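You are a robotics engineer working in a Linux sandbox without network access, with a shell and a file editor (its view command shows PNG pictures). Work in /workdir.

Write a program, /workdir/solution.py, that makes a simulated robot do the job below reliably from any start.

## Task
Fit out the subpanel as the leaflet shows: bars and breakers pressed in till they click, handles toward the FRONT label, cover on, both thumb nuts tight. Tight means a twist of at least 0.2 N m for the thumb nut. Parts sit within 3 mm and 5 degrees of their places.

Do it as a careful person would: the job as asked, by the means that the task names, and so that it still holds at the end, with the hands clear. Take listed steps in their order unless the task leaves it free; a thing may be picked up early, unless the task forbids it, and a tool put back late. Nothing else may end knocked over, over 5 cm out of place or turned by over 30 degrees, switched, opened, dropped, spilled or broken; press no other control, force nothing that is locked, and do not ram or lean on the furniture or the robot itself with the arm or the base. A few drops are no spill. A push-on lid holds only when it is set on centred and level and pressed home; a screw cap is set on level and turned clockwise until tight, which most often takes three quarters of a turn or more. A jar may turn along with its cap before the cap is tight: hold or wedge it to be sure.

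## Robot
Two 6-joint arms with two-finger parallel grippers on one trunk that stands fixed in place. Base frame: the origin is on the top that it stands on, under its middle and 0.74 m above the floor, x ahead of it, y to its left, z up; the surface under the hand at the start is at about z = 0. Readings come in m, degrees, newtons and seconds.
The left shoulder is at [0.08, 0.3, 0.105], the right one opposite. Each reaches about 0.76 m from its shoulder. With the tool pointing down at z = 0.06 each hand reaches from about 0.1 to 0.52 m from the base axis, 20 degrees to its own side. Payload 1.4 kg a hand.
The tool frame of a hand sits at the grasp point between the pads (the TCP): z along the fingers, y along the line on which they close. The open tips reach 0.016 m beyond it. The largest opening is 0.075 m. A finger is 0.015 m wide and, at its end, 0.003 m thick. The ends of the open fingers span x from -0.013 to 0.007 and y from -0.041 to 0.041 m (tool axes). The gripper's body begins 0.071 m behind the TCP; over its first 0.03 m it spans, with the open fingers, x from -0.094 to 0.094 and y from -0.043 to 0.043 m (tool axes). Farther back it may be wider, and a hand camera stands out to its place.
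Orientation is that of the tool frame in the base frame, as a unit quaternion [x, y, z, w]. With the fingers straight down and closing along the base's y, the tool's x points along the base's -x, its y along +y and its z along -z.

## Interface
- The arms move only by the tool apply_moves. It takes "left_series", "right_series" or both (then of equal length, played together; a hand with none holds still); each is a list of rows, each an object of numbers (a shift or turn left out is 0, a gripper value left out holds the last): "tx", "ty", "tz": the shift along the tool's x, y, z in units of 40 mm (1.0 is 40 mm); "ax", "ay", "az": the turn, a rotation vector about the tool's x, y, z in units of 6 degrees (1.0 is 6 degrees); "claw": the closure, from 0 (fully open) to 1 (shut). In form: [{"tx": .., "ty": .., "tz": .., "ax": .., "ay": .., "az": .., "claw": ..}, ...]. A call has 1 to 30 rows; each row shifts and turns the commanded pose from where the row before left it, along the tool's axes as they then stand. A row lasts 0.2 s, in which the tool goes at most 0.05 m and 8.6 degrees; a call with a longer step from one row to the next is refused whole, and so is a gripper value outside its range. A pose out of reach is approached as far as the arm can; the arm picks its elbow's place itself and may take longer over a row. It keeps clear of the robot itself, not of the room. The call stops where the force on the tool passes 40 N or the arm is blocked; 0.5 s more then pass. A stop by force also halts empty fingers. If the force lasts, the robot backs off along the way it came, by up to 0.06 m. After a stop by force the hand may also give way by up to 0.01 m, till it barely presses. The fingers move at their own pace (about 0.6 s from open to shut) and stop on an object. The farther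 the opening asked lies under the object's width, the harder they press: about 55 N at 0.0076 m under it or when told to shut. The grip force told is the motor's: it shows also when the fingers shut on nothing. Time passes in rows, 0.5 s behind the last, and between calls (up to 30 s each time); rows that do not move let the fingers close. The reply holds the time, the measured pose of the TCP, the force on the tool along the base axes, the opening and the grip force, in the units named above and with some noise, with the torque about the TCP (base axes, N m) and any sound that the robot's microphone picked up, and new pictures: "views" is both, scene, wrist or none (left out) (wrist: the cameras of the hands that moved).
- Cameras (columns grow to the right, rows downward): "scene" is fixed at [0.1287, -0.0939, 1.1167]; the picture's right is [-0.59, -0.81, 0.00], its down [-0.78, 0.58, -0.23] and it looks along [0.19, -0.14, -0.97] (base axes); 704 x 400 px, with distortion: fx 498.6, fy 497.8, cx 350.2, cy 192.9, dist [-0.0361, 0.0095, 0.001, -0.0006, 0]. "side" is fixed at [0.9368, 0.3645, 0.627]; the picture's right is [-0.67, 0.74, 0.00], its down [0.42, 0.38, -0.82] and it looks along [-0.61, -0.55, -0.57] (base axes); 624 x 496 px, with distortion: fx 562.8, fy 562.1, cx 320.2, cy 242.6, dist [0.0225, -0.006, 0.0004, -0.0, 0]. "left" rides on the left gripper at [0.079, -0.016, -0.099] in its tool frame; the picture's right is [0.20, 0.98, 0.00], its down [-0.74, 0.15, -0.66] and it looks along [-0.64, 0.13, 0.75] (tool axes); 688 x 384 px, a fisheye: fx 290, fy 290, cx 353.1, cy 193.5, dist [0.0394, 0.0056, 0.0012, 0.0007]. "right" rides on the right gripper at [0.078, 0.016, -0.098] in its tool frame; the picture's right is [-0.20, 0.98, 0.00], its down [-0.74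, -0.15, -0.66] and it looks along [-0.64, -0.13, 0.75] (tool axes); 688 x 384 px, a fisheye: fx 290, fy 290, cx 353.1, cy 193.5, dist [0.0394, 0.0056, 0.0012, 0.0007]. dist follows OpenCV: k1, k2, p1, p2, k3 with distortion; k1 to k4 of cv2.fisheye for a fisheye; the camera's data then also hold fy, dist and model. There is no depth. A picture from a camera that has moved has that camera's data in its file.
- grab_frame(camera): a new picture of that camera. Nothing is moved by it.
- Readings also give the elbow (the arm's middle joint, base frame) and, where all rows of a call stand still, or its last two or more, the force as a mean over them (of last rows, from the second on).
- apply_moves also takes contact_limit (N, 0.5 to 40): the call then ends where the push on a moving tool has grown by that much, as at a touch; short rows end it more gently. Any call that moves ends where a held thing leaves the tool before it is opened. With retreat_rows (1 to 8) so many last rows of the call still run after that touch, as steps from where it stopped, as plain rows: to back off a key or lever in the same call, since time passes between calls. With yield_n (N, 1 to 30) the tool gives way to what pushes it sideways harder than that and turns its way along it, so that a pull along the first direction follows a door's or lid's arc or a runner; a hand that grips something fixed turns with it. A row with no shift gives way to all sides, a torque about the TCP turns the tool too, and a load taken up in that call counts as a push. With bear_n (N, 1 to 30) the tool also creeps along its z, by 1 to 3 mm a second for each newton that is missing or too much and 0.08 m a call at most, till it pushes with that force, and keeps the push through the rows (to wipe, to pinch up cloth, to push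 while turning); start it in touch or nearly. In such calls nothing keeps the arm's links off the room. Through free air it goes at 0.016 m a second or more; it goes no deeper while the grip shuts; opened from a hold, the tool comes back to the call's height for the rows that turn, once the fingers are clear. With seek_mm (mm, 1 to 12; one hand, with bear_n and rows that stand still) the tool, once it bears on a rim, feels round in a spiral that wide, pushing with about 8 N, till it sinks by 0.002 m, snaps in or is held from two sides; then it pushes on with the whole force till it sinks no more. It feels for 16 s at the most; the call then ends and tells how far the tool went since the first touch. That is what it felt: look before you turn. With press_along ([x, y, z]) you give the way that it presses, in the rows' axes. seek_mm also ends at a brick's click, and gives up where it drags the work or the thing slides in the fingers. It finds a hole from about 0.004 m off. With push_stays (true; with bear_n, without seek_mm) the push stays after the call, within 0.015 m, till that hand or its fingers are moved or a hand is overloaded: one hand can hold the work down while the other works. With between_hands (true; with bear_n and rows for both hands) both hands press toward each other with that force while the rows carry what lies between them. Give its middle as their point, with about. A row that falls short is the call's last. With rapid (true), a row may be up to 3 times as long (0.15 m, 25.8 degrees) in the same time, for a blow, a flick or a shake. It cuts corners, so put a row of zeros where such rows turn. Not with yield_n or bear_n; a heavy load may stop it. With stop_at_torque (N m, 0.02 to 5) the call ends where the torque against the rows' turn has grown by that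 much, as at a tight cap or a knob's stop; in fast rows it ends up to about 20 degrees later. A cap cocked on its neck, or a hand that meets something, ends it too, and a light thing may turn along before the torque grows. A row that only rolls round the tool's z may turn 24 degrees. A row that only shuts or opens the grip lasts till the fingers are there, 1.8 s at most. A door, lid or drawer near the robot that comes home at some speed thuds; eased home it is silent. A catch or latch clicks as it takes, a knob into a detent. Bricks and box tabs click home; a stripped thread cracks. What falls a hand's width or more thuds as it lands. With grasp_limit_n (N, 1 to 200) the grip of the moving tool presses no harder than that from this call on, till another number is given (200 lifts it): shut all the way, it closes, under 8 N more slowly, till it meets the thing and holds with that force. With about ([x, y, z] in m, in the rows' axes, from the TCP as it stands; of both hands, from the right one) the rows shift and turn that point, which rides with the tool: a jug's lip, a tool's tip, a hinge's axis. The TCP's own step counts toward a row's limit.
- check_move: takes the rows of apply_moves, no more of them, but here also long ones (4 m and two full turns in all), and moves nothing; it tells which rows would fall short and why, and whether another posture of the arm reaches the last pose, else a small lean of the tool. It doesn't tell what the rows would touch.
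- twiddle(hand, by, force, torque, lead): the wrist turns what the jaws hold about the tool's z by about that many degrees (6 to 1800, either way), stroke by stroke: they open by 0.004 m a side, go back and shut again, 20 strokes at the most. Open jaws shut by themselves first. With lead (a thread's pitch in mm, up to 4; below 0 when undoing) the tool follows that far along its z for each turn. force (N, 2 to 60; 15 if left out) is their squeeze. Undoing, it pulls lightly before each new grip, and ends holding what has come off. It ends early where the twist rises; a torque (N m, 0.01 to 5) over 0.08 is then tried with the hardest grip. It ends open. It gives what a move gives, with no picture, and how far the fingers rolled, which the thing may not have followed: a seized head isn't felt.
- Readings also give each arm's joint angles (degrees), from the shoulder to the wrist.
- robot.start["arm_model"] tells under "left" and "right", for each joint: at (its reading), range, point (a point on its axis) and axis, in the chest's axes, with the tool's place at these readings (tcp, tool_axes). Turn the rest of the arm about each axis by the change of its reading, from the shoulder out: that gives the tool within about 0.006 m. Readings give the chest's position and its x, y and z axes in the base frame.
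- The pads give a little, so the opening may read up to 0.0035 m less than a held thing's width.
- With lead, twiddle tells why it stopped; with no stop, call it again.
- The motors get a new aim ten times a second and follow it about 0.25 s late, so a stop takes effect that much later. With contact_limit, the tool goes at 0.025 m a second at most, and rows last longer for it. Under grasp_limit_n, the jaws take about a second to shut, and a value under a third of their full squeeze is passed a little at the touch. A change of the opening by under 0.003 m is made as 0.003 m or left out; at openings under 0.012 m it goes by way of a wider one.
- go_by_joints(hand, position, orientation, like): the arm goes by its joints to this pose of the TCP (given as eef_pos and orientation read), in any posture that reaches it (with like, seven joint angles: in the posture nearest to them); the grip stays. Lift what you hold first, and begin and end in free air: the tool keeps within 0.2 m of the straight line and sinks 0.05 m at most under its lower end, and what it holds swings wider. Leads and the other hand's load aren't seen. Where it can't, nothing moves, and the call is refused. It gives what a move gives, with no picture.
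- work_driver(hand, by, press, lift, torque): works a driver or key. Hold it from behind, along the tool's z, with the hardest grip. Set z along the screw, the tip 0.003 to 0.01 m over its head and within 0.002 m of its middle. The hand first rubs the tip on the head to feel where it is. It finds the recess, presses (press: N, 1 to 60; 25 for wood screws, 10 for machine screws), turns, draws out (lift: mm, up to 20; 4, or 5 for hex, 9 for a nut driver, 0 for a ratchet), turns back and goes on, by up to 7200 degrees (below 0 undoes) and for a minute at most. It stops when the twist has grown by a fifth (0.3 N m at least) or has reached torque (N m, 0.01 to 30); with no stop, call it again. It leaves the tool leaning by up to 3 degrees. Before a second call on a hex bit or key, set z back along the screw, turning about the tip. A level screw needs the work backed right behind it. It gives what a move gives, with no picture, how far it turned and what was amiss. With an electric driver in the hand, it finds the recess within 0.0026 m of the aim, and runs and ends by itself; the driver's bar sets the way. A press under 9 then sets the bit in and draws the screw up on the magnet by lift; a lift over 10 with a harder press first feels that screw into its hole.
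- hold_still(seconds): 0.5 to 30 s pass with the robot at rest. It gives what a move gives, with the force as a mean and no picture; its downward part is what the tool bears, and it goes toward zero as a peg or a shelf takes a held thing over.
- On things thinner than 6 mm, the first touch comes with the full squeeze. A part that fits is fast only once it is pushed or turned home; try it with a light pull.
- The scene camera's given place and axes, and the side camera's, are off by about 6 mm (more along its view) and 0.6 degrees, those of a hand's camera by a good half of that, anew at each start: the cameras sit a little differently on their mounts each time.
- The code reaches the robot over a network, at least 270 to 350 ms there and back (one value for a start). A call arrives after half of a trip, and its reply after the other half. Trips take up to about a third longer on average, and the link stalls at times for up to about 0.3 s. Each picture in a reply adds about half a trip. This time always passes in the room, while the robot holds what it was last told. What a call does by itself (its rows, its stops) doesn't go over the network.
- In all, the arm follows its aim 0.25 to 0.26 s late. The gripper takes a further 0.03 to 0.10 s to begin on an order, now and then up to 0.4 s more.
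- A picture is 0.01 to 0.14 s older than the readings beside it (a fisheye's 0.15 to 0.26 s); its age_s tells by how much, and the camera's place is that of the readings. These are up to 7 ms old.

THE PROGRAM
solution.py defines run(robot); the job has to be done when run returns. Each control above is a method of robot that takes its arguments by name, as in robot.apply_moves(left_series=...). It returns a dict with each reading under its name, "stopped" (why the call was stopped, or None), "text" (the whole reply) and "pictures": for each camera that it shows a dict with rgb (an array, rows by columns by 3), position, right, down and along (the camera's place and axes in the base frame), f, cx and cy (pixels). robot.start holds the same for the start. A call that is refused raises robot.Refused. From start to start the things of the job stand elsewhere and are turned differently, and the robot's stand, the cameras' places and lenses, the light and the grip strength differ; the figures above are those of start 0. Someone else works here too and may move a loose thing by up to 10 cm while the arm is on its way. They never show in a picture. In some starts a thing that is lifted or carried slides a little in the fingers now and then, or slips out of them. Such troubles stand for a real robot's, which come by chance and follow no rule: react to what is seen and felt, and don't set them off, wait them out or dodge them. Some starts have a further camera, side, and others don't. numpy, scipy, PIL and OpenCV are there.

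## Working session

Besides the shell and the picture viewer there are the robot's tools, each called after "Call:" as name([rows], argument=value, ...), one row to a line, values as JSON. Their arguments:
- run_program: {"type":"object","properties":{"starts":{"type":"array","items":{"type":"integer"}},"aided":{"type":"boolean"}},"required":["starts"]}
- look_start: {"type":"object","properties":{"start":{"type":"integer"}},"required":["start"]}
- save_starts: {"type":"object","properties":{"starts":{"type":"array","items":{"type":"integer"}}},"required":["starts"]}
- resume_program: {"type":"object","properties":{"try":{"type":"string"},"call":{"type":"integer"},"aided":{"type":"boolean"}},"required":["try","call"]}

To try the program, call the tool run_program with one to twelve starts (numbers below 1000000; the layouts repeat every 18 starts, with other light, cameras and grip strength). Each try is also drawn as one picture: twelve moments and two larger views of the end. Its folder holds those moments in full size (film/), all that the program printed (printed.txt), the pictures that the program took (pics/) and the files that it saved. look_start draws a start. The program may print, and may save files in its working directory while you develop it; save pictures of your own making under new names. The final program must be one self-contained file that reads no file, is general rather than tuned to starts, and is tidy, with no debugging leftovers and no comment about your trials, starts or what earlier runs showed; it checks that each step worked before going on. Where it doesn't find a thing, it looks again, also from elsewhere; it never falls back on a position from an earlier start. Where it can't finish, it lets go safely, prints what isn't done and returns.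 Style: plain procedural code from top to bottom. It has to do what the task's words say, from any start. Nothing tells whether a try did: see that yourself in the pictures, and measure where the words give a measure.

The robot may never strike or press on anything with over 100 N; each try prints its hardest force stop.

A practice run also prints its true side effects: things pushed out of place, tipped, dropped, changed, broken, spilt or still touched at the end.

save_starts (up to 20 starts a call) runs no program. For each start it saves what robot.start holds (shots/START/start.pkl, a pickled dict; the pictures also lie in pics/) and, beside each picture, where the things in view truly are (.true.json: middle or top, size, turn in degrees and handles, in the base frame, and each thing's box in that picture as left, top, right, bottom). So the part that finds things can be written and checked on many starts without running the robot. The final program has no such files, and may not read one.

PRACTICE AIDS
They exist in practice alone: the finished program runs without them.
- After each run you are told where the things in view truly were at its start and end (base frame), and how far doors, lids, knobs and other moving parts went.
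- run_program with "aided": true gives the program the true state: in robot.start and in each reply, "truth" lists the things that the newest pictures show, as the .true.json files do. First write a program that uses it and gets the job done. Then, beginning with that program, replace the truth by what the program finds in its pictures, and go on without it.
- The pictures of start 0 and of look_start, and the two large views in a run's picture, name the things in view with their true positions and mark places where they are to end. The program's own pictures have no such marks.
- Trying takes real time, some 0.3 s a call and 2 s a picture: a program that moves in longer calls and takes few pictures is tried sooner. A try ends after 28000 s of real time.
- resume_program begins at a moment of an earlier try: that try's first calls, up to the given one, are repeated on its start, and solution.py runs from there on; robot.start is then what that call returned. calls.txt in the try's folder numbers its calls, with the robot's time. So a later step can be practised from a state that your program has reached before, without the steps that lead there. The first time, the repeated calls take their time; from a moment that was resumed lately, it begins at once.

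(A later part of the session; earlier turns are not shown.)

```bash
cd /workdir && cat src/70_survey.py
```

```text
# ---------------------------------------------------------------- surveying the table

PARKED = np.array([130.0, 10.0, 78.0, 65.0, 0.0, 0.0])
TALL = 0.21  # the height taken for what is not seen, and for things that are no part of the job


def parked_joints(arm):
    return PARKED * (SIDE[arm["hand"]], 1, 1, 1, 1, 1)


def is_parked(arm):
    return np.abs(arm["joints"] - parked_joints(arm)).max() < 15


def park(robot, arm):
    """Fold an arm up and swing it aside, out of the other's way and out of the scene camera's sight."""
    if not is_parked(arm):
        travel(robot, arm, tool_at(arm, parked_joints(arm)))


def take_turn(robot, arm):
    """Clear the table for one arm."""
    for other in arms.values():
        if other is not arm:
            park(robot, other)


def map_feet():
    """The heights of the robot's own fixed parts: the camera's mast and the arms' feet."""
    feet = [pillar(POLE, 0.058, 0.11), pillar(POLE - (0.01, 0), 0.03, 0.6)]
    for hand in SIDE:
        feet += [pillar(shoulder(hand)[:2], 0.03, 0.14),
                 box((0, 90), 300 * SIDE[hand] + np.array([-105, 105]), (0, 12), BLACK)["points"]]
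    return draw_blocks(feet)


def off_table(spots, shown, bare):
    """Which columns of the map lie beyond the table's ends: outward from where a broad strip shows no table."""
    shown, y = shown & (np.abs(spots[..., X] - 0.2) < 0.25), spots[0, :, Y]
    floor = (shown.sum(0) * CELL > 0.2) & ((shown & bare).sum(0) < 0.1 * shown.sum(0)) & (np.abs(y) > 0.41)
    floor = cv2.morphologyEx(np.uint8(floor[None]), cv2.MORPH_OPEN, np.ones((1, round(0.07 / CELL)), np.uint8))[0] > 0
    return (y < y[floor & (y < 0)].max(initial=-1) + 0.03) | (y > y[floor & (y > 0)].min(initial=1) - 0.03)


def is_broad(patches, radius):
    """What is left of patches on the map where a disc fits into them."""
    return widen(1 - widen(1 - patches.astype(np.uint8), radius), radius)


def map_clutter(view):
    """Heights to keep above: over what the scene picture hides, and over what it shows but no known thing explains.

    The wider such a patch is, the higher it is taken to be; one of a strong colour is neither paper nor a part.
    """
    spots = MAP_CORNER + CELL * np.stack(np.indices(MAP_SIZE), -1)
    numbers = pixel_numbers(view, np.pad(spots, ((0, 0), (0, 0), (0, 1))))
    shown, known = view["shown"][numbers], (view["body"] >= 0)[numbers]
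    bare = known | (misfit(view["seen"], np.multiply(TABLE, 1.3)) < 0.3)[numbers]
    odd = (np.maximum(view["odd"], busy(view))[numbers] > 0.75) & (spots[..., X] > 0.07)
    odd &= (widen(known.astype(np.uint8), 0.014) == 0) & ~off_table(spots, shown, bare)
    _, pieces, sizes, _ = cv2.connectedComponentsWithStats(odd.astype(np.uint8))
    areas = sizes[:, cv2.CC_STAT_AREA] * CELL ** 2
    shadows = np.isin(np.arange(len(areas)), pieces[widen(known.astype(np.uint8), 0.02) > 0]) & (not missing_kinds())
    odd &= (areas > np.where(shadows, 12e-4, 1.5e-4))[pieces]
    solid_parts = 1 - is_broad(~odd, 0.026)
    room["depth in clutter"] = cv2.distanceTransform(solid_parts, cv2.DIST_L2, 3) * CELL
    heights = np.minimum(0.09 + 1.5 * room["depth in clutter"], 0.3) * solid_parts
    strangers = is_broad(solid_parts & (norm(tint_of(view["seen"]), axis=1) > 0.2)[numbers], 0.02)
    unseen = ~shown * np.select([spots[..., X] > np.where(numbers, 0.25, 0.18), spots[..., X] > 0.15], [TALL, 0.035])
    room["fixed"] = np.max([heights, TALL * strangers, unseen, map_feet()], 0).astype(np.float32)
    _, _, sizes, middles = cv2.connectedComponentsWithStats(solid_parts)
    view["specks"] = MAP_CORNER + CELL * middles[sizes[:, 2:4].max(1) * CELL < 0.13, ::-1]


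def overview(robot):
    """Park both arms and take in the whole table from the scene camera."""
    for arm in arms.values():
        park(robot, arm)
    picture = robot.grab_frame(camera="scene")["pictures"]["scene"]
    for thing in things:
        fit = not thing["lost"] and sight(picture, cameras["scene"], thing)
        if thing is enclosure() and not (fit and fit["good"]) and "cover" not in missing_kinds():
            lose(thing)
    view = compare(picture, cameras["scene"])
    find(view, ["enclosure"], places_around((0.35, 0), (0.3, 0.65), 0.01))
    find(view, ["cover"], places_around((0.35, 0), (0.3, 0.65), 0.005))
    map_clutter(view)
    return view


def viewpoint(arm, place, roll):
    """A clear pose of the tool that aims at a place from about a hand's length, as upright as can be; or None."""
    points = load_points(arm, 0.075)
    outward = place[:2] - shoulder(arm["hand"])[:2]
    heading = spin(Z, np.degrees(np.arctan2(outward[1], outward[0])))
    options = np.meshgrid(np.arange(0.0, 56, 4), (0, -30, 30, -60, 60), (0.11, 0.14, 0.18, 0.23))
    leans, turns, gaps = map(np.ravel, options)
    poses = shift(*place[:2], 0.02) @ heading @ spin(Y, -leans) @ spin(Z, roll + turns) @ DOWN @ shift(z=-gaps)
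    joints = joints_for(arm, poses)
    heights = widen(height_map(), 0.025)
    clear = (headroom(heights, poses, points) > 0.015) & (arm_headroom(arm, joints, heights) > 0.01)
    clear &= self_clearance(arm, joints, points) > 0.02
    cost = np.where(clear & (room_in_joints(joints) > 2), leans + np.abs(turns) / 3 + 200 * gaps, np.inf)
    return poses[cost.argmin()] if np.isfinite(cost.min()) else None


def visit(robot, arm, place, roll):
    """Take a picture of a place with a hand's camera; None if the arm can't get there."""
    pose = viewpoint(arm, place, roll)
    if pose is None or find_way(arm, pose) is None:
        return None
    take_turn(robot, arm)
    travel(robot, arm, pose, claw=None if arm["holds"] else 0.0)
    return look(robot, arm)[0]


def view_of(robot, place, roll):
    """A view of a place from the camera of the nearest hand that can get there, or None."""
    for arm in sorted(arms.values(), key=lambda a: norm(place - shoulder(a["hand"])[:2])):
        picture = visit(robot, arm, place, roll)
        if picture:
            return compare(picture, cameras[arm["hand"]])
    return None


def inspect(robot, place, roll):
    """Look for missing things on the table around a place."""
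    view = view_of(robot, place, roll)
    if view:
        find(view, missing_kinds(), places_around(place, 0.15, 0.004))


def recover(robot, whole, part, place):
    """Look from all sides for a lost part that may lie on or against other things around a place."""
    for _ in range(2):
        keep_above(place, 0.15)
        views = [whole]
        for view in filter(None, (view_of(robot, place, roll) for roll in (0, 70, -70, 130, -130))):
            views.append({key: view[key] for key in ("picture", "eye", "size", "shown", "depth", "seen", "odd")})
        pose, score = likeliest_pose(views, part, place)
        if len(views) > 2 and score > (1.0 if part["kind"] == "nut" else 0.5) + 0.1 * times_refuted(part["kind"], pose):
            reset_frame(part, None, pose, TUMBLED)
            part.update(lost=False, fallen=True)
        if not part["lost"] or norm(pose[:2, 3] - place) < 0.04:
            return
        place = pose[:2, 3]


def calibrate(robot):
    """Let each arm see the enclosure from three sides, which tells the filter how that arm errs."""
    for hand, arm in arms.items():
        for along, roll in ((0.1, 0), (0.05, 60), (0.12, -60)):
            visit(robot, arm, transform(where(enclosure()), (-SIDE[hand] * along, 0, 0)), roll)


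def list_leads(view, comb):
    """Places worth a look, the likeliest first, each with the kind expected there or None.

    They are where the scene picture suggests a missing thing, where one was lost and, to comb the table, everywhere.
    """
    middle = where(enclosure())[:2, 3] if enclosure() else np.array([0.3, -0.1])
    guesses = all_guesses(view, missing_kinds(), places_around((0.33, 0), (0.28, 0.7), 0.005))
    last_seen = [(last_place(t), t["kind"]) for t in things if t["lost"] and not t["seated"]]
    leads = [(g["pose"][:2, 3], g["kind"], g["score"]) for g in guesses]
    leads += [(place, None, 1.0) for place in view["specks"]] + [(place, kind, 0.2) for place, kind in last_seen]
    if comb:
        leads += [(place, None, 0.8 * ~view["shown"][pixel_numbers(view, [[*place, 0.0]])[0]])
                  for place in places_around(middle + (0.05, 0.06), (0.19, 0.42), 0.125)]
    doubts = [3 * max(norm(place - middle), 0.33) - score - any(norm(place - p) < 0.13 for p, _ in last_seen)
              + 0.5 * sum(norm(place - p) < 0.07 for p in room["in vain"]) for place, _, score in leads]
    return [leads[k][:2] for k in np.argsort(doubts)]


def survey(robot):
    """Find whatever is missing: follow the scene camera's leads with a hand's camera, then comb the table."""
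    for part in loose_parts():
        part["lost"] = not is_held(part) and part["kind"] not in wanted_kinds()
    view = overview(robot)
    if enclosure() and not room["calibrated"]:
        calibrate(robot)
        room["calibrated"] = True
    for lap, roll in enumerate((0, 60, -60)):
        if not missing_kinds():
            break
        visited = []
        for place, kind in list_leads(view, comb=lap > 0):
            missing, known = missing_kinds(), [where(part)[:2, 3] for part in loose_parts()]
            fresh = all(norm(place - p) > 0.07 for p in visited) and all(norm(place - p) > 0.03 for p in known)
            if fresh and len(visited) < 10 + 8 * lap and (kind in missing if kind else missing):
                inspect(robot, place, roll)
                visited.append(place)
                if len(loose_parts()) == len(known) and missing_kinds() == missing:
                    room["in vain"].append(place)
        for part in things:
            if part["lost"] and not part["seated"] and part["kind"] in missing_kinds() and enclosure():
                inside = transform(where(enclosure()), (0.18 * lap - 0.27, 0, 0))[:2]
                recover(robot, view, part, inside if lap else last_place(part))
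        view = overview(robot)
    room["surveyed"] = True
```

```bash
cd /workdir && cat src/10_geometry.py src/20_shapes.py
```

```text
"""Fit out the subpanel: two bars, eleven breakers, the cover and two thumb nuts.

Every part has a small solid model. Fitting its edges to the pictures feeds one Kalman filter that
holds the places of the parts together with the errors of the arms and the cameras. Each part is
then fetched, looked at again in the fingers over its seat, pushed home and checked.
Lengths are in metres and angles in degrees; only the shapes are written in millimetres.
"""
import itertools
import re

import cv2
import numpy as np
from scipy.spatial import ConvexHull
from scipy.spatial.transform import Rotation

# ---------------------------------------------------------------- poses

X, Y, Z = 0, 1, 2
inv = np.linalg.inv
norm = np.linalg.norm


def shift(x=0.0, y=0.0, z=0.0):
    """Pose, or stack of poses, of a pure translation."""
    place = np.stack(np.broadcast_arrays(x, y, z), -1)
    pose = np.tile(np.eye(4), place.shape[:-1] + (1, 1))
    pose[..., :3, 3] = place
    return pose


def spin(axis, degrees):
    """Pose, or stack of poses, of a pure turn about a coordinate axis."""
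    angle = np.radians(degrees)
    pose = np.tile(np.eye(4), np.shape(angle) + (1, 1))
    i, j = (axis + 1) % 3, (axis + 2) % 3
    pose[..., i, i] = pose[..., j, j] = np.cos(angle)
    pose[..., j, i] = np.sin(angle)
    pose[..., i, j] = -np.sin(angle)
    return pose


def from_twist(twist):
    """Pose from a shift followed by a rotation vector in radians."""
    pose = np.eye(4)
    pose[:3, :3] = cv2.Rodrigues(np.array(twist[3:], float))[0]
    pose[:3, 3] = twist[:3]
    return pose


def to_twist(pose):
    return np.r_[pose[:3, 3], Rotation.from_matrix(pose[:3, :3]).as_rotvec()]


def adjoint(pose):
    """Matrix that carries a twist from the pose's own frame to the frame it is given in."""
    matrix = np.zeros((6, 6))
    matrix[:3, :3] = matrix[3:, 3:] = pose[:3, :3]
    matrix[:3, 3:] = np.cross(pose[:3, 3], pose[:3, :3].T).T
    return matrix


def transform(pose, points):
    return np.asarray(points) @ np.swapaxes(pose[..., :3, :3], -1, -2) + (
        pose[..., None, :3, 3] if pose.ndim > 2 else pose[:3, 3])


def apart(a, b):
    """Distance and angle between two poses."""
    twist = to_twist(inv(a) @ b)
    return norm(twist[:3]), np.degrees(norm(twist[3:]))


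def spread(*sigmas):
    """Covariance of a twist from three lengths in millimetres and three angles in degrees."""
    return np.diag(np.r_[np.array(sigmas[:3]) / 1000, np.radians(sigmas[3:])] ** 2)


# ---------------------------------------------------------------- kinematics

SIDE = {"left": 1.0, "right": -1.0}
DOWN = spin(Y, 180)
JOINT_AXES = (Z, Y, Y, Y, X, Z)
JOINT_LOW = np.array([-140.0, -88.0, 2.0, -88.0, -88.0, -118.0])
JOINT_HIGH = np.array([140.0, 118.0, 175.0, 88.0, 88.0, 118.0])
STIFFNESS = np.radians([80.0, 80.0, 80.0, 10.0, 10.0, 10.0])  # N m per degree
STICTION = np.array([0.1, 0.45, 0.4, 0.2, 0.15, 0.17])
UPPER_ARM, FOREARM, WRIST_LINK = 0.264, (0.245, 0.0, 0.06), 0.074
WRIST_TO_TCP = (0.044, 0.0, 0.1663)


def shoulder(hand):
    return np.array([0.06, 0.3 * SIDE[hand], 0.105])


def reach_to(places):
    """How far places on the table are from the nearer shoulder."""
    return np.min([norm(places - shoulder(hand)[:2], axis=-1) for hand in SIDE], 0)


def links(hand, joints):
    """Poses of the six links and of the tool for one or many sets of joint angles."""
    q = np.moveaxis(np.asarray(joints, float), -1, 0)
    steps = [shift(*shoulder(hand)) @ spin(Z, q[0]), shift(0.02) @ spin(Y, q[1]),
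             shift(z=UPPER_ARM) @ spin(Y, q[2] - 90), shift(*FOREARM) @ spin(Y, q[3] - 90),
             shift(z=-WRIST_LINK) @ spin(X, q[4]), DOWN @ spin(Z, q[5]), shift(*WRIST_TO_TCP)]
    return list(itertools.accumulate(steps, np.matmul))


def forward(hand, joints):
    return links(hand, joints)[-1]


def inverse(hand, pose):
    """Joint angles for one or many tool poses; not a number where the arm is too short."""
    wrist = pose[..., :3, 3] - pose[..., :3, :3] @ WRIST_TO_TCP - shoulder(hand)
    yaw = np.degrees(np.arctan2(wrist[..., 1], wrist[..., 0]))
    local = spin(Z, -yaw) @ pose
    lean = np.degrees(np.arcsin(np.clip(local[..., 1, 2], -1, 1)))
    pitch = np.arctan2(-local[..., 0, 2], -local[..., 2, 2])
    rest = DOWN @ spin(X, -lean) @ spin(Y, -np.degrees(pitch)) @ local
    roll = np.degrees(np.arctan2(rest[..., 1, 0], rest[..., 0, 0]))
    out = np.hypot(wrist[..., 0], wrist[..., 1]) - 0.02 + WRIST_LINK * np.sin(pitch)
    up = wrist[..., 2] + WRIST_LINK * np.cos(pitch)
    a, b = UPPER_ARM, norm(FOREARM)
    cosine = (out ** 2 + up ** 2 - a * a - b * b) / (2 * a * b)
    bend = np.arccos(np.where(np.abs(cosine) <= 1, cosine, np.nan))
    tilt = np.degrees(np.arctan2(out, up) - np.arctan2(b * np.sin(bend), a + b * np.cos(bend)))
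    elbow = np.degrees(bend + np.arctan2(FOREARM[2], FOREARM[0]))
    return np.stack([yaw, tilt, elbow, np.degrees(pitch) + 180 - tilt - elbow, lean, roll], -1)


def room_in_joints(joints):
    """Degrees left to the nearest joint limit or to the stretched elbow; negative out of reach."""
    room = np.minimum(joints - JOINT_LOW, JOINT_HIGH - joints).min(-1)
    return np.nan_to_num(np.minimum(room, (joints[..., 2] - 22) / 2), nan=-90.0)


def joint_twists(chain):
    """The base-frame twist of each joint for one radian, as columns."""
    return np.array([adjoint(link)[:, 3 + axis] for link, axis in zip(chain, JOINT_AXES)]).T


def jacobian(hand, joints):
    """Shift of the TCP and turn of the tool along the base axes for one radian of each joint."""
    chain = links(hand, joints)
    return adjoint(shift(*-chain[-1][:3, 3])) @ joint_twists(chain)


def gravity_torques(chain):
    """Rough torque of the arm's own weight about each joint."""
    at = [link[:3, 3] for link in chain]
    masses = [(1.2, (at[1] + at[2]) / 2, 2), (1.0, (at[2] + at[3]) / 2, 3), (0.7, at[4], 4),
              (0.8, transform(chain[-1], (-0.03, 0.0, -0.1)), 6)]
    twists = joint_twists(chain)
    return sum((np.arange(6) < borne_by) * (-9.8 * mass * np.array([0, 0, 1, y, -x, 0]) @ twists)
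               for mass, (x, y, _), borne_by in masses)


# ---------------------------------------------------------------- shapes
# A part's frame: x to the right along the panel, y to the rear, z up from its underside.

TABLE, STEEL, SILVER, BLACK = (150, 146, 135), (122, 125, 132), (138, 140, 146), (42, 42, 44)
WHITE, BRASS, COPPER, FINGER = (188, 183, 173), (125, 92, 25), (110, 45, 20), (62, 62, 63)
PAINT = {"red": (170, 35, 28), "blue": (30, 75, 150), "yellow": (185, 150, 20), "green": (45, 125, 55)}
SLOT_PITCH = 25.4
BREAKER_ROW = ("green", "red", "red", "blue", "yellow", "blue", "blue", "red", "yellow", "red", "blue")


def solid(corners, colour):
    """A convex solid from its corners."""
    points = np.array(corners, float) / 1000
    hull = ConvexHull(points)
    planes, face = np.unique(np.round(hull.equations, 5) + 0.0, axis=0, return_inverse=True)
    edges = {tuple(sorted(np.delete(triangle, k))) for i, triangle in enumerate(hull.simplices)
             for k in range(3) if face[i] != face[hull.neighbors[i, k]]}
    middle = (points.max(0) + points.min(0)) / 2
    return {"points": points, "planes": planes, "edges": points[np.array(sorted(edges))], "middle": middle,
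            "radius": norm(points - middle, axis=1).max(), "colour": np.array(colour, float)}


def box(xs, ys, zs, colour):
    return solid(list(itertools.product(xs, ys, zs)), colour)


def circle(radius, corners):
    angles = np.arange(corners) * 2 * np.pi / corners
    return radius * np.c_[np.cos(angles), np.sin(angles)]


def post(x, y, radius, zs, colour, corners=12):
    return solid([(x + a, y + b, z) for a, b in circle(radius, corners) for z in zs], colour)


def assemble(solids):
    """A shape made of convex solids, with the arrays that drawing it needs."""
    points = np.concatenate([s["points"] for s in solids])
    middle = (points.max(0) + points.min(0)) / 2
    return {"solids": solids, "points": points, "middle": middle, "radius": norm(points - middle, axis=1).max(),
            "edges": np.concatenate([s["edges"] for s in solids]),
            "owner": np.concatenate([[k] * len(s["edges"]) for k, s in enumerate(solids)]),
            "middles": np.array([s["middle"] for s in solids]), "radii": np.array([s["radius"] for s in solids])}


def enclosure_shape():
    solids = [box((-167, 167), (-84, 84), (0, 4.4), (68, 68, 70)),
              box((-157, 157), (-37.5, 37.5), (4.4, 10), BLACK),
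              box((-152, 152), (-53.7, -45), (4.4, 4.6), (100, 97, 92))]
    for k in range(12):
        x = (k - 5.5) * SLOT_PITCH
        solids.append(box((x - 1.1, x + 1.1), (-9, 9), (10, 20.3), COPPER))
    rail = ((37.5, 4.4), (37.5, 17.1), (39.5, 21.8), (44, 21.8), (44, 4.4))
    for s, colour in ((-1, (50, 150, 70)), (1, WHITE)):
        solids += [box((-168, 168), (s * 82.1, s * 84.9), (0, 52), STEEL),
                   box((s * 165.2, s * 168), (-84.9, 84.9), (0, 52), STEEL),
                   solid([(x, s * y, z) for x in (-157.8, 157.8) for y, z in rail], BLACK),
                   post(s * 150, s * 64, 7.4, (4.4, 52), STEEL),
                   post(s * 150, s * 64, 3.1, (52, 66), SILVER)]
        for end in (-1, 1):
            x, y = s * 30 + end * 36.3, s * 62
            length = (x - 8.4, x + 8.4)
            solids += [box(length, (y - 8.7, y + 8.7), (4.4, 30.2), colour),
                       box((x + end * 4, x + end * 8.4), (y - 8.7, y + 8.7), (30.2, 35), colour),
                       box(length, (y - 8.7, y - 5.3), (30.2, 35), colour),
                       box(length, (y + 5.3, y + 8.7), (30.2, 35), colour)]
    return assemble(solids)


def breaker_shape(colour):
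    slots = (-SLOT_PITCH / 2, SLOT_PITCH / 2) if colour == "green" else (0.0,)
    extra = slots[-1]
    half = 11.8 + extra
    walls = [[(-half, 13), (-half, 2), (2 - half, 0)]]
    for x in slots:
        walls += [[(x + s * 1.5, 13), (x + s * 1.5, 2.5), (x + s * 3, 0)] for s in (-1, 1)]
    walls.append([(half, 13), (half, 2), (half - 2, 0)])
    feet = [solid([(x, y, z) for x, z in a + b for y in (-37, 37)], BLACK) for a, b in zip(walls[::2], walls[1::2])]
    return assemble(feet + [box((-half, half), (-37, 37), (13, 40), BLACK),
                            box((-half, half), (-21.9, 21.9), (40, 56.1), BLACK),
                            box((-10.5 - extra, 10.5 + extra), (-19.2, 5.5), (56.1, 56.4), PAINT[colour]),
                            box((-7 - extra, 7 + extra), (-14.6, -6.2), (56.1, 65.8), PAINT[colour]),
                            box((-7.5, 7.5), (7.8, 18.7), (56.1, 56.4), WHITE)])


def bar_shape(metal, screws):
    solids = [box((-40, 40), (-4.9, 4.9), (0, 14.5), metal)]
    for x in np.arange(-3, 4) * 11.1:
        solids += [post(x, 0, 3.2, (14.5, 16.5), screws, 8),
                   solid([(x + a, y, 6.3 + b) for a, b in circle(2.05, 8) for y in (-5, 5)], (25, 25, 25))]
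    return assemble(solids)


def cover_shape():
    solids = []
    for s in (-1, 1):
        solids += [box((-170, 170), (s * 23.1, s * 87), (0, 3), STEEL),
                   box((s * 154, s * 170), (-23.1, 23.1), (0, 3), STEEL),
                   box((-29.2, 29.2), (s * 52.6, s * 63.6), (3, 17.8), BLACK)]
    return assemble(solids)


def nut_shape():
    return assemble([post(0, 0, 12.55, (4.5, 16), BRASS, 18), post(0, 0, 7, (0, 4.5), BRASS),
                     post(0, 0, 2.7, (-0.1, 16.1), (20, 15, 5))])


# Sections of a finger in the tool frame: z, the span in x, and the span in y from its pad outward.
FINGER_SECTIONS = ((15.6, (-5.4, 6.5), (0.0, 2.7)), (-9.0, (-26.2, 6.2), (0.5, 7.1)),
                   (-43.5, (-58.7, 6.8), (3.2, 20.6)), (-60.0, (-94.0, 7.5), (3.2, 24.0)))


def gripper_shape(width):
    solids = [box((-94, 12), (-66, 66), (-95, -57), FINGER)]
    for s in (-1, 1):
        sections = [[(x, s * (500 * width + y), z) for x in xs for y in ys] for z, xs, ys in FINGER_SECTIONS]
        solids += [solid(a + b, FINGER) for a, b in zip(sections, sections[1:])]
    return assemble(solids)


SHAPES = {"enclosure": enclosure_shape(), "cover": cover_shape(), "nut": nut_shape(),
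          "brass": bar_shape(BRASS, PAINT["green"]), "silver": bar_shape(SILVER, SILVER),
          **{colour: breaker_shape(colour) for colour in PAINT}}
```

```bash
cd /workdir && cat src/30_belief.py src/40_vision.py
```

```text
# ---------------------------------------------------------------- what is believed
# A frame has a pose in its parent (None: the base) and six entries in the filter for that pose's
# error. An arm's tool frame also has the joints' errors: for each joint an offset, and gains on
# its gravity torque, on the sign of that torque and on the side of its backlash.

JOINT_ERROR_MEAN = np.array([[0, 0, 0, 0, 0, 0], [0, .07, 0, .33, .3, 0], [0, 0, 0, .07, .22, .1],
                             [-.1, -.02, -.02, -.03, -.05, -.01]])
JOINT_ERROR_SIGMA = np.array([[1, .8, .8, 2.5, 2.5, 3], [0, .04, .06, .12, .4, .1], [0, .05, .05, .1, .15, .25],
                              [.04, .02, .02, .03, .03, .03]])
TOOL_WANDER = spread(1.0, 1.0, 0.8, 0.2, 0.2, 0.25)

belief = {"covariance": np.zeros((0, 0)), "frames": []}
arms = {}
cameras = {}
things = []
seats = []


def grow_filter(covariance):
    """Make room in the filter for new errors and return their indices."""
    old, new = len(belief["covariance"]), len(covariance)
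    belief["covariance"] = np.pad(belief["covariance"], (0, new))
    belief["covariance"][old:, old:] = covariance
    return np.arange(old, old + new)


def new_frame(parent, pose, covariance, **more):
    frame = {"parent": parent, "pose": pose, "at": grow_filter(covariance), **more}
    belief["frames"].append(frame)
    return frame


def reset_frame(frame, parent, pose, covariance):
    """Put a frame somewhere else and forget what was known about it."""
    frame.update(parent=parent, pose=pose)
    belief["covariance"][frame["at"]] = belief["covariance"][:, frame["at"]] = 0
    loosen(frame, covariance)


def turn_frame(frame, turn):
    """Describe a symmetric thing by a frame that is turned so in it."""
    at, change = frame["at"], adjoint(inv(turn))
    frame["pose"] = frame["pose"] @ turn
    belief["covariance"][at] = change @ belief["covariance"][at]
    belief["covariance"][:, at] = belief["covariance"][:, at] @ change.T


def loosen(frame, covariance):
    belief["covariance"][np.ix_(frame["at"], frame["at"])] += covariance


def on_table(pose, millimetres, degrees):
    """Covariance, in its own frame, of a thing that may slide and turn on the table."""
    to_own = adjoint(inv(pose) @ shift(*pose[:3, 3]))
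    return to_own @ spread(millimetres, millimetres, 0.15, 0.1, 0.1, degrees) @ to_own.T


def about_tcp(pose, *sigmas):
    """Covariance, in its own frame, of a held thing that may shift along and turn about the tool's axes."""
    to_own = adjoint(inv(pose))
    return to_own @ spread(*sigmas) @ to_own.T


def joint_features(arm, joints):
    torque = gravity_torques(links(arm["hand"], joints))
    return np.array([np.ones(6), torque, np.tanh(torque / 0.15), arm["lash"]])


def locate(frame):
    """Pose of a frame in the base, and its base-frame twist for each error in the filter."""
    if frame is None:
        return np.eye(4), np.zeros((6, len(belief["covariance"])))
    pose, slope = locate(frame["parent"])
    if "joints" in frame:
        features = frame["features"]
        chain = links(frame["hand"], frame["joints"] + (frame["errors"] * features).sum(0))
        twists = np.radians(adjoint(pose) @ joint_twists(chain))
        slope[:, frame["errors_at"]] = (twists[:, None] * features).reshape(6, -1)
        pose = pose @ chain[-1]
    pose = pose @ frame["pose"]
    slope[:, frame["at"]] = adjoint(pose)
    return pose, slope


def where(frame):
    return locate(frame)[0]


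def correct(errors):
    for frame in belief["frames"]:
        frame["pose"] = frame["pose"] @ from_twist(errors[frame["at"]])
        if "joints" in frame:
            frame["errors"] = frame["errors"] + errors[frame["errors_at"]].reshape(4, 6)


def relative(frame, camera):
    """Pose of a frame in a camera, and its twist in its own axes for each error in the filter."""
    (pose, slope), (eye, eye_slope) = locate(frame), locate(camera)
    return inv(eye) @ pose, adjoint(inv(pose)) @ (slope - eye_slope)


def learn(frame, camera, fit):
    """Take a fitted pose of a frame in a camera into the filter."""
    slope = relative(frame, camera)[1]
    gain = belief["covariance"] @ slope.T @ inv(fit["prior"])
    covariance = belief["covariance"] - gain @ (fit["prior"] - fit["posterior"]) @ gain.T
    belief["covariance"] = (covariance + covariance.T) / 2
    for _ in range(2):
        correct(gain @ to_twist(inv(relative(frame, camera)[0]) @ fit["pose"]))


def read_tool(reply, hand):
    pose = shift(*reply[hand + "_eef_pos"])
    pose[:3, :3] = Rotation.from_quat(reply[hand + "_orientation"]).as_matrix()
    return pose


def read_joints(reply, hand):
    """Joint angles from the readings, with their rounding evened out against the tool's pose."""
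    told, side = reply[hand + "_joint angles"], SIDE[hand]
    joints = np.array([-side * told[0], told[1], told[3], told[4], side * (told[5] - 90), -side * told[6]])
    tool, read = forward(hand, joints), read_tool(reply, hand)
    miss = np.r_[read[:3, 3] - tool[:3, 3], to_twist(read @ inv(tool))[3:], np.zeros(6)]
    weight = np.repeat([1 / 6e-5, 1 / 9e-4, 1 / 7e-4, 1 / 7e-4], 3)
    slope = np.r_[jacobian(hand, joints), np.eye(6)]
    return joints + np.degrees(np.linalg.lstsq(slope * weight[:, None], miss * weight, rcond=None)[0])


def picture_pose(picture):
    pose = shift(*picture["position"])
    u, _, v = np.linalg.svd(np.array([picture["right"], picture["down"], picture["along"]]).T)
    pose[:3, :3] = u @ v
    return pose


def set_up(start):
    """Begin the filter with both arms and all cameras as they are read at the start."""
    belief.update(covariance=np.zeros((0, 0)), frames=[])
    things.clear()
    cameras.clear()
    for hand in SIDE:
        foot = shift(*shoulder(hand)[:2])
        about_foot = adjoint(foot)
        base = new_frame(None, foot @ spin(Y, -0.8) @ inv(foot),
                         about_foot @ spread(8, 4, 2, 0.3, 0.7, 0.2) @ about_foot.T)
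        arm = arms[hand] = new_frame(base, np.eye(4), TOOL_WANDER, hand=hand, joints=read_joints(start, hand),
                                     errors=JOINT_ERROR_MEAN.copy(), lash=np.zeros(6), sag=np.zeros(6),
                                     aim=read_tool(start, hand), adrift=True, holds=None, grasp=None, latched=False,
                                     width=None)
        arm["errors_at"] = grow_filter(np.diag(JOINT_ERROR_SIGMA.ravel() ** 2))
    for name, picture in start["pictures"].items():
        if name in arms:
            mount = inv(read_tool(start, name)) @ picture_pose(picture)
            cameras[name] = new_frame(arms[name], mount, spread(2.5, 2.5, 5, 0.35, 0.35, 0.35))
        else:
            cameras[name] = new_frame(None, picture_pose(picture), spread(5, 5, 10, 0.5, 0.5, 0.5))
    take_readings(start)


def take_readings(reply):
    """Follow the arms to their new readings; what was known of a tool's wander fades as it moves."""
    for hand, arm in arms.items():
        joints = read_joints(reply, hand)
        distance, angle = apart(forward(hand, arm["joints"]), forward(hand, joints))
        kept = np.exp(-distance / 0.15 - angle / 45)
        belief["covariance"][arm["at"]] *= kept
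        belief["covariance"][:, arm["at"]] *= kept
        loosen(arm, (1 - kept ** 2) * TOOL_WANDER)
        arm["pose"] = from_twist(kept * to_twist(arm["pose"]))
        arm["lash"] = np.clip(arm["lash"] + (joints - arm["joints"]) / 0.1, -1, 1)
        arm.update(joints=joints, features=joint_features(arm, joints), told=reply[hand + "_joint angles"])
        width = reply[hand + "_width"]
        if arm["width"] is None or abs(width - arm["width"]) > 2e-4:
            arm.update(width=width, shape=gripper_shape(width))


def joints_for(arm, pose):
    """The joint readings at which the tool truly has this pose (or these poses, near each other)."""
    joints = inverse(arm["hand"], inv(arm["parent"]["pose"]) @ pose @ inv(arm["pose"]))
    flat = joints.reshape(-1, 6)
    reached = flat[np.isfinite(flat).all(1)]
    features = joint_features(arm, reached[len(reached) // 2]) if len(reached) else arm["features"]
    return joints - (arm["errors"] * features).sum(0)


def tool_at(arm, joints):
    """The true poses of the tool at these joint readings."""
    offset = (arm["errors"] * arm["features"]).sum(0)
    return arm["parent"]["pose"] @ forward(arm["hand"], joints + offset) @ arm["pose"]


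# ---------------------------------------------------------------- seeing

MODEL_ERROR = spread(0.2, 0.2, 0.2, 0.1, 0.1, 0.1)
FISHEYE_RADIUS = 335
GOOD_FIT, SURE_FIT = 0.42, 0.52


def project(picture, points):
    """Pixels of points given in the camera's frame."""
    x, y, z = np.moveaxis(np.asarray(points), -1, 0)
    k = picture["dist"]
    if picture["model"] == "fisheye":
        radius = np.hypot(x, y) + 1e-12
        angle = np.arctan2(radius, z)
        t = angle * angle
        scale = angle * (1 + t * (k[0] + t * (k[1] + t * (k[2] + t * k[3])))) / radius
        u, v = x * scale, y * scale
    else:
        a, b = np.clip(x / np.maximum(z, 1e-3), -2, 2), np.clip(y / np.maximum(z, 1e-3), -2, 2)
        r = a * a + b * b
        scale = 1 + r * (k[0] + r * (k[1] + r * k[4]))
        u = a * scale + 2 * k[2] * a * b + k[3] * (r + 2 * a * a)
        v = b * scale + k[2] * (r + 2 * b * b) + 2 * k[3] * a * b
    return np.stack([picture["f"] * u + picture["cx"], picture["fy"] * v + picture["cy"]], -1)


def sight_lines(picture, pixels):
    """Unit rays, in the camera's frame, through pixels."""
    centre, focal = np.array([picture["cx"], picture["cy"]]), np.array([picture["f"], picture["fy"]])
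    flat = (pixels - centre) / focal
    for _ in range(4):
        if picture["model"] == "fisheye":
            angle = norm(flat, axis=-1, keepdims=True)
            rays = np.concatenate([flat * np.sinc(angle / np.pi), np.cos(angle)], -1)
        else:
            rays = np.concatenate([flat, np.ones_like(flat[..., :1])], -1)
        flat = flat + 0.93 * (pixels - project(picture, rays)) / focal
    return rays / norm(rays, axis=-1, keepdims=True)


def in_picture(picture, pixels, margin=4):
    height, width = picture["rgb"].shape[:2]
    u, v = np.moveaxis(pixels, -1, 0)
    inside = (u > margin) & (u < width - 1 - margin) & (v > margin) & (v < height - 1 - margin)
    if picture["model"] == "fisheye":
        inside &= np.hypot(u - picture["cx"], v - picture["cy"]) < FISHEYE_RADIUS - margin
    return inside


def scenery(camera, without=()):
    """The grippers and the known things, each with its pose in the camera; and the table's pose there."""
    from_base = inv(where(camera))
    frames = [f for f in [*arms.values(), *things] if not f.get("lost") and not any(f is w for w in without)]
    return {"table": from_base, "bodies": [(frame, from_base @ where(frame)) for frame in frames]}


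def cast(scene, rays):
    """For each ray: the distance to what it meets, which body and solid that is, its colour and its normal."""
    up = scene["table"][:3, Z]
    depth = (up @ scene["table"][:3, 3]) / np.minimum(rays @ up, -1e-3) + 2e-4
    body, part = np.full(len(rays), -1), np.full(len(rays), -1)
    colour, normal = np.tile(np.array(TABLE, float), (len(rays), 1)), np.tile(up, (len(rays), 1))
    for number, (frame, pose) in enumerate(scene["bodies"]):
        shape, eye = frame["shape"], inv(pose)[:3, 3]
        local = rays @ pose[:3, :3]
        near = np.flatnonzero(passes_near(local, (shape["middle"] - eye)[None], shape["radius"])[:, 0])
        hits = passes_near(local[near], shape["middles"] - eye, shape["radii"])
        for k in np.flatnonzero(hits.any(0)):
            planes, i = shape["solids"][k]["planes"], near[hits[:, k]]
            rate = local[i] @ planes[:, :3].T + 1e-12
            reach = -(planes[:, :3] @ eye + planes[:, 3]) / rate
            entries = np.where(rate < 0, reach, -np.inf)
            entry = entries.max(1)
            met = (entry < np.where(rate > 0, reach, np.inf).min(1)) & (entry > 0) & (entry < depth[i])
            i = i[met]
            depth[i], body[i], part[i], colour[i] = entry[met], number, k, shape["solids"][k]["colour"]
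            normal[i] = planes[entries[met].argmax(1), :3] @ pose[:3, :3].T
    return depth, body, part, colour, normal


def passes_near(rays, centres, radii):
    """Which rays meet which spheres."""
    outside = (centres ** 2).sum(1) - radii ** 2
    return rays @ centres.T > np.where(outside > 0, np.sqrt(np.abs(outside)), -9.0)


def outline(picture, scene, frame, pose, gap=3.0):
    """Points on the frame's edges that should show in the picture, with the change of colour across each.

    Where that change is slight or one side is a mirror, its sign can't be foretold. Brass keeps only its hue,
    and silver only that it is bluer than the table where it faces up.
    """
    shape = frame["shape"]
    scene = {"table": scene["table"], "bodies": [(frame, pose)] + [b for b in scene["bodies"] if b[0] is not frame]}
    ends = project(picture, transform(pose, shape["edges"]))
    lengths = norm(ends[:, 1] - ends[:, 0], axis=1)
    counts = np.clip(np.round(lengths / gap), lengths > 0.7, 150).astype(int)
    edge = np.repeat(np.arange(len(counts)), counts)
    along = (np.arange(len(edge)) - np.repeat(np.cumsum(counts) - counts, counts) + 0.5) / counts[edge]
    span = shape["edges"][edge, 1] - shape["edges"][edge, 0]
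    points = shape["edges"][edge, 0] + span * along[:, None]
    seen = transform(pose, points)
    pixels = project(picture, seen)
    inside = in_picture(picture, pixels) & (seen[:, Z] > 0.01)
    points, span, seen, pixels, edge = (a[inside] for a in (points, span, seen, pixels, edge))
    across = (project(picture, transform(pose, points + span * 1e-3)) - pixels)[:, ::-1] * (1, -1)
    across /= norm(across, axis=1, keepdims=True) + 1e-12
    step = 1.2 if picture["model"] == "fisheye" else 0.6
    rays = sight_lines(picture, np.concatenate([pixels - step * across, pixels + step * across, pixels]))
    depth, body, part, colour, normal = (a.reshape(3, len(points), *a.shape[1:]) for a in cast(scene, rays))
    distance = norm(seen, axis=1)
    own = (body[:2] == 0) & (part[:2] == shape["owner"][edge])
    grippers = [k for k, (other, _) in enumerate(scene["bodies"]) if k and "joints" in other]
    shown = (depth[2] > distance - 0.0012) & own.any(0) & (own | (depth[:2] > distance - 0.012)).all(0)
    shown &= ~np.isin(body, grippers).any(0)
    mirror, upward = (colour[:2] == SILVER).all(-1), normal @ scene["table"][:3, Z]
    rim = mirror.any(0) & ((body[0] != body[1]) | (part[0] != part[1]))
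    bluer = np.diff(1.0 * (mirror & (upward[:2] > 0.7)), axis=0)[0] * ((body[:2] < 0) | mirror).all(0)
    bluer *= shape["radii"][shape["owner"][edge]] > 0.01
    repainted = (np.abs(colour[0] - colour[1]).max(1) > 10) | (body[0] != body[1]) | rim
    shown &= repainted | ((normal[0] * normal[1]).sum(1) < 0.7)
    if "joints" in frame:
        shown &= (body[:2] != 0).any(0) & (points[:, Z] > -0.03)
    lit = colour * (0.72 + 0.28 * upward)[..., None]
    contrast = lit[1] - lit[0]
    contrast -= 0.75 * contrast.mean(1, keepdims=True) * (colour[:2] == BRASS).all(-1).any(0)[:, None]
    strength = norm(contrast, axis=1)
    trust = np.clip(strength / 80, np.maximum(0.3 + 0.2 * rim, 0.7 * np.abs(bluer)), 1)
    edges = {"points": points, "pixels": pixels, "across": across, "trust": trust, "bluer": bluer,
             "hue": contrast / (strength[:, None] + 1e-6), "signed": strength > 60 + 70 * mirror.any(0)}
    return {key: values[shown] for key, values in edges.items()}


def pixel_slopes(picture, pose, points):
    """How each point's pixel moves with each entry of a twist in the thing's own frame."""
    here = project(picture, transform(pose, points))
    return np.stack([(project(picture, transform(pose @ from_twist(step * 1e-5), points)) - here) / 1e-5
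                     for step in np.eye(6)], -1)


def blueness(colours):
    """How blue colours are, in light or in shade."""
    return colours @ np.float32((-0.5, -0.5, 1)) / (colours.mean(-1) + 25)


def colour_slopes(picture, blur):
    """The picture's gradients at one blur: of its colours, relative to the local brightness, and of its blueness."""
    if ("slopes", blur) not in picture:
        soft = cv2.GaussianBlur(picture["rgb"].astype(np.float32), (0, 0), blur)
        light, blue = soft.mean(2, keepdims=True) + 25, 6 * blueness(soft)
        both = [np.dstack([cv2.Sobel(soft, -1, *way) / light, cv2.Sobel(blue, -1, *way)]) for way in ((1, 0), (0, 1))]
        picture["slopes", blur] = np.dstack(both).reshape(-1, 8) * (blur * 0.31)
    return picture["slopes", blur]


def edge_scores(picture, edges, pixels, blur):
    """How well the picture's gradients agree with each edge point, for many sets of pixels to lay them on."""
    height, width = picture["rgb"].shape[:2]
    by_blue, across = edges["bluer"] != 0, edges["across"]
    hue = np.c_[np.where(edges["signed"][:, None], edges["hue"], 0.58) * ~by_blue[:, None], edges["bluer"]]
    wanted = np.concatenate([hue * across[:, :1], hue * across[:, 1:]], 1).astype(np.float32)
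    u, v = np.moveaxis(np.clip(np.rint(pixels), 0, (width - 1, height - 1)).astype(np.int32), -1, 0)
    found = np.einsum("knc,nc->kn", colour_slopes(picture, blur)[v * width + u], wanted)
    return np.where(edges["signed"] | by_blue, np.clip(found, -0.1, 0.45), np.minimum(np.abs(found), 0.25))


def search(picture, edges, slopes, tries):
    """Annealed random search for the unit-normal parameters that lay the edges best on the picture's."""
    random = np.random.default_rng(0)
    chosen = random.permutation(np.flatnonzero(edges["trust"] >= min(0.55, np.quantile(edges["trust"], 0.7))))[:200]
    edges = {key: values[chosen] for key, values in edges.items()}
    across, slopes = edges["across"], slopes[chosen]
    moves = np.einsum("nc,ncp->np", across, slopes)
    guesses = np.r_[np.zeros((1, 6)), random.normal(size=(tries, 6))]
    finest = np.clip(np.sqrt((moves ** 2).sum(1).mean()) / 2, 1.3, 3.0)
    for stage, blur in enumerate(np.minimum([3, 3, 2, 2, 1.3, 1.3], np.ceil(finest) if finest > 1.3 else 1.3)):
        pixels = edges["pixels"] + (guesses @ slopes.reshape(-1, 6).T).reshape(len(guesses), -1, 2)
        score = edge_scores(picture, edges, pixels, blur).mean(1) - 0.002 * (guesses ** 2).sum(1)
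        best = guesses[np.argsort(-score)[:30 - 5 * stage]]
        scatter = np.linalg.cholesky(inv(3 * np.eye(6) + moves.T @ moves / len(moves) * 3.7 / blur ** 2))
        copies = np.repeat(best, 400 // len(best), 0)
        guesses = np.r_[best, copies + random.normal(size=copies.shape) @ scatter.T]
    return best[0]


def match_edges(picture, edges, reach):
    """For each edge point: how far across it the picture's edge lies, and how clear that edge is (0 to 1)."""
    if "soft" not in picture:
        picture["soft"] = cv2.GaussianBlur(picture["rgb"].astype(np.float32), (0, 0), 0.6)
    steps = np.arange(-reach - 0.5, reach + 0.51, 0.5)
    across = edges["across"][:, None]
    line = edges["pixels"][:, None] + across * steps[:, None]
    profile = sum(cv2.remap(picture["soft"], (line + aside * across[..., ::-1] * (1, -1)).astype(np.float32), None,
                            cv2.INTER_LINEAR, borderMode=cv2.BORDER_REPLICATE) for aside in (-1, 0, 1)) / 3
    change = profile[:, 2:] - profile[:, :-2]
    response = np.where(edges["signed"][:, None], np.einsum("nsc,nc->ns", change, edges["hue"]), norm(change, axis=2))
    response /= profile[:, 1:-1].mean(2) + 25
    before, middle, after = response[:, :-2], response[:, 1:-1], response[:, 2:]
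    peaks = (middle >= after) & (middle > before)
    best = np.where(peaks, middle * np.exp(-(steps[2:-2] / reach) ** 2), -1).argmax(1)[:, None]
    a, b, c, peak = (np.take_along_axis(v, best, 1)[:, 0] for v in (before, middle, after, peaks))
    offset = steps[2:-2][best[:, 0]] + 0.5 * np.clip(0.5 * (a - c) / np.minimum(a - 2 * b + c, -1e-6), -0.5, 0.5)
    return offset, np.clip((b - 0.03) / 0.12, 0, 1) * peak


def fit_pose(picture, scene, frame, guess, prior):
    """The pose in the camera at which the frame's edges agree best with the picture and with the prior.

    Its "support" is the share of the edges that the picture confirms. None if too little of it is in view.
    """
    shape = frame["shape"]
    gap = np.clip(shape["radius"] * picture["f"] / norm(transform(guess, shape["middle"])) / 35, 1.5, 5)
    pose, edges = guess, outline(picture, scene, frame, guess, gap)
    if len(edges["points"]) < 20:
        return None
    scatter = np.linalg.cholesky(prior) * 1.3
    slopes = pixel_slopes(picture, pose, edges["points"]) @ scatter
    doubt = np.sqrt((slopes ** 2).sum((1, 2)).mean())
    if doubt > 1.5:
        pose = pose @ from_twist(scatter @ search(picture, edges, slopes, int(np.clip(15 * doubt ** 2, 300, 3000))))
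    firmness = inv(prior)
    for reach in (3.0, 2.0, 1.5):
        if doubt > 1.5 and reach > 1.5:
            edges = outline(picture, scene, frame, pose, gap)
            if len(edges["points"]) < 20:
                return None
        edges["pixels"] = project(picture, transform(pose, edges["points"]))
        offset, clarity = match_edges(picture, edges, reach)
        trust = edges["trust"]
        moves = np.einsum("nc,ncp->np", edges["across"], pixel_slopes(picture, pose, edges["points"]))
        strayed, step = to_twist(inv(guess) @ pose), np.zeros(6)
        for _ in range(4):
            miss = offset - moves @ step
            weight = trust * clarity / (1 + (3 * miss / reach) ** 2)
            information = moves.T * weight * min(1, 40 / max(weight.sum(), 1)) / 0.4 ** 2
            step = np.linalg.solve(information @ moves + firmness, information @ offset - firmness @ strayed)
        pose = pose @ from_twist(step)
    agreed = np.minimum(2 * clarity, 1) * (np.abs(offset - moves @ step) < 0.8)
    if edges["bluer"].any():
        tinted = np.clip(edge_scores(picture, edges, edges["pixels"][None], 1.3)[0] / 0.15, 0, 1)
        agreed = np.where(edges["bluer"], (agreed + tinted) / 2, agreed)
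    strayed = to_twist(inv(guess) @ pose)
    return {"pose": pose, "prior": prior, "posterior": inv(information @ moves + firmness),
            "support": agreed @ trust ** 2 / (trust ** 2).sum(), "count": (trust ** 2).sum() * gap,
            "surprise": np.sqrt(strayed @ firmness @ strayed)}


def measure(picture, camera, frame, slack=0.0):
    """Fit a frame where the filter expects it, give or take some slack."""
    guess, slope = relative(frame, camera)
    prior = slope @ belief["covariance"] @ slope.T + MODEL_ERROR + slack
    return fit_pose(picture, scenery(camera), frame, guess, prior)


def sight(picture, camera, frame, slack=None):
    """Measure a frame and, if the fit is good, learn from it. Returns the fit, or None if it isn't in view.

    With slack, a frame that fits clearly better a little off its place is taken to have slid there.
    """
    fit = measure(picture, camera, frame)
    if fit and slack is not None and (fit["support"] < 0.85 or fit["surprise"] > 4):
        slid = measure(picture, camera, frame, slack)
        if slid and slid["support"] > max(fit["support"] + 0.06 * (fit["surprise"] < 4), SURE_FIT):
            loosen(frame, slack)
            fit = slid
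    if fit:
        fit["good"] = fit["support"] > GOOD_FIT - 0.1 * (frame.get("kind") == "enclosure") and fit["surprise"] < 6
        if fit["good"]:
            learn(frame, camera, fit)
    return fit
```

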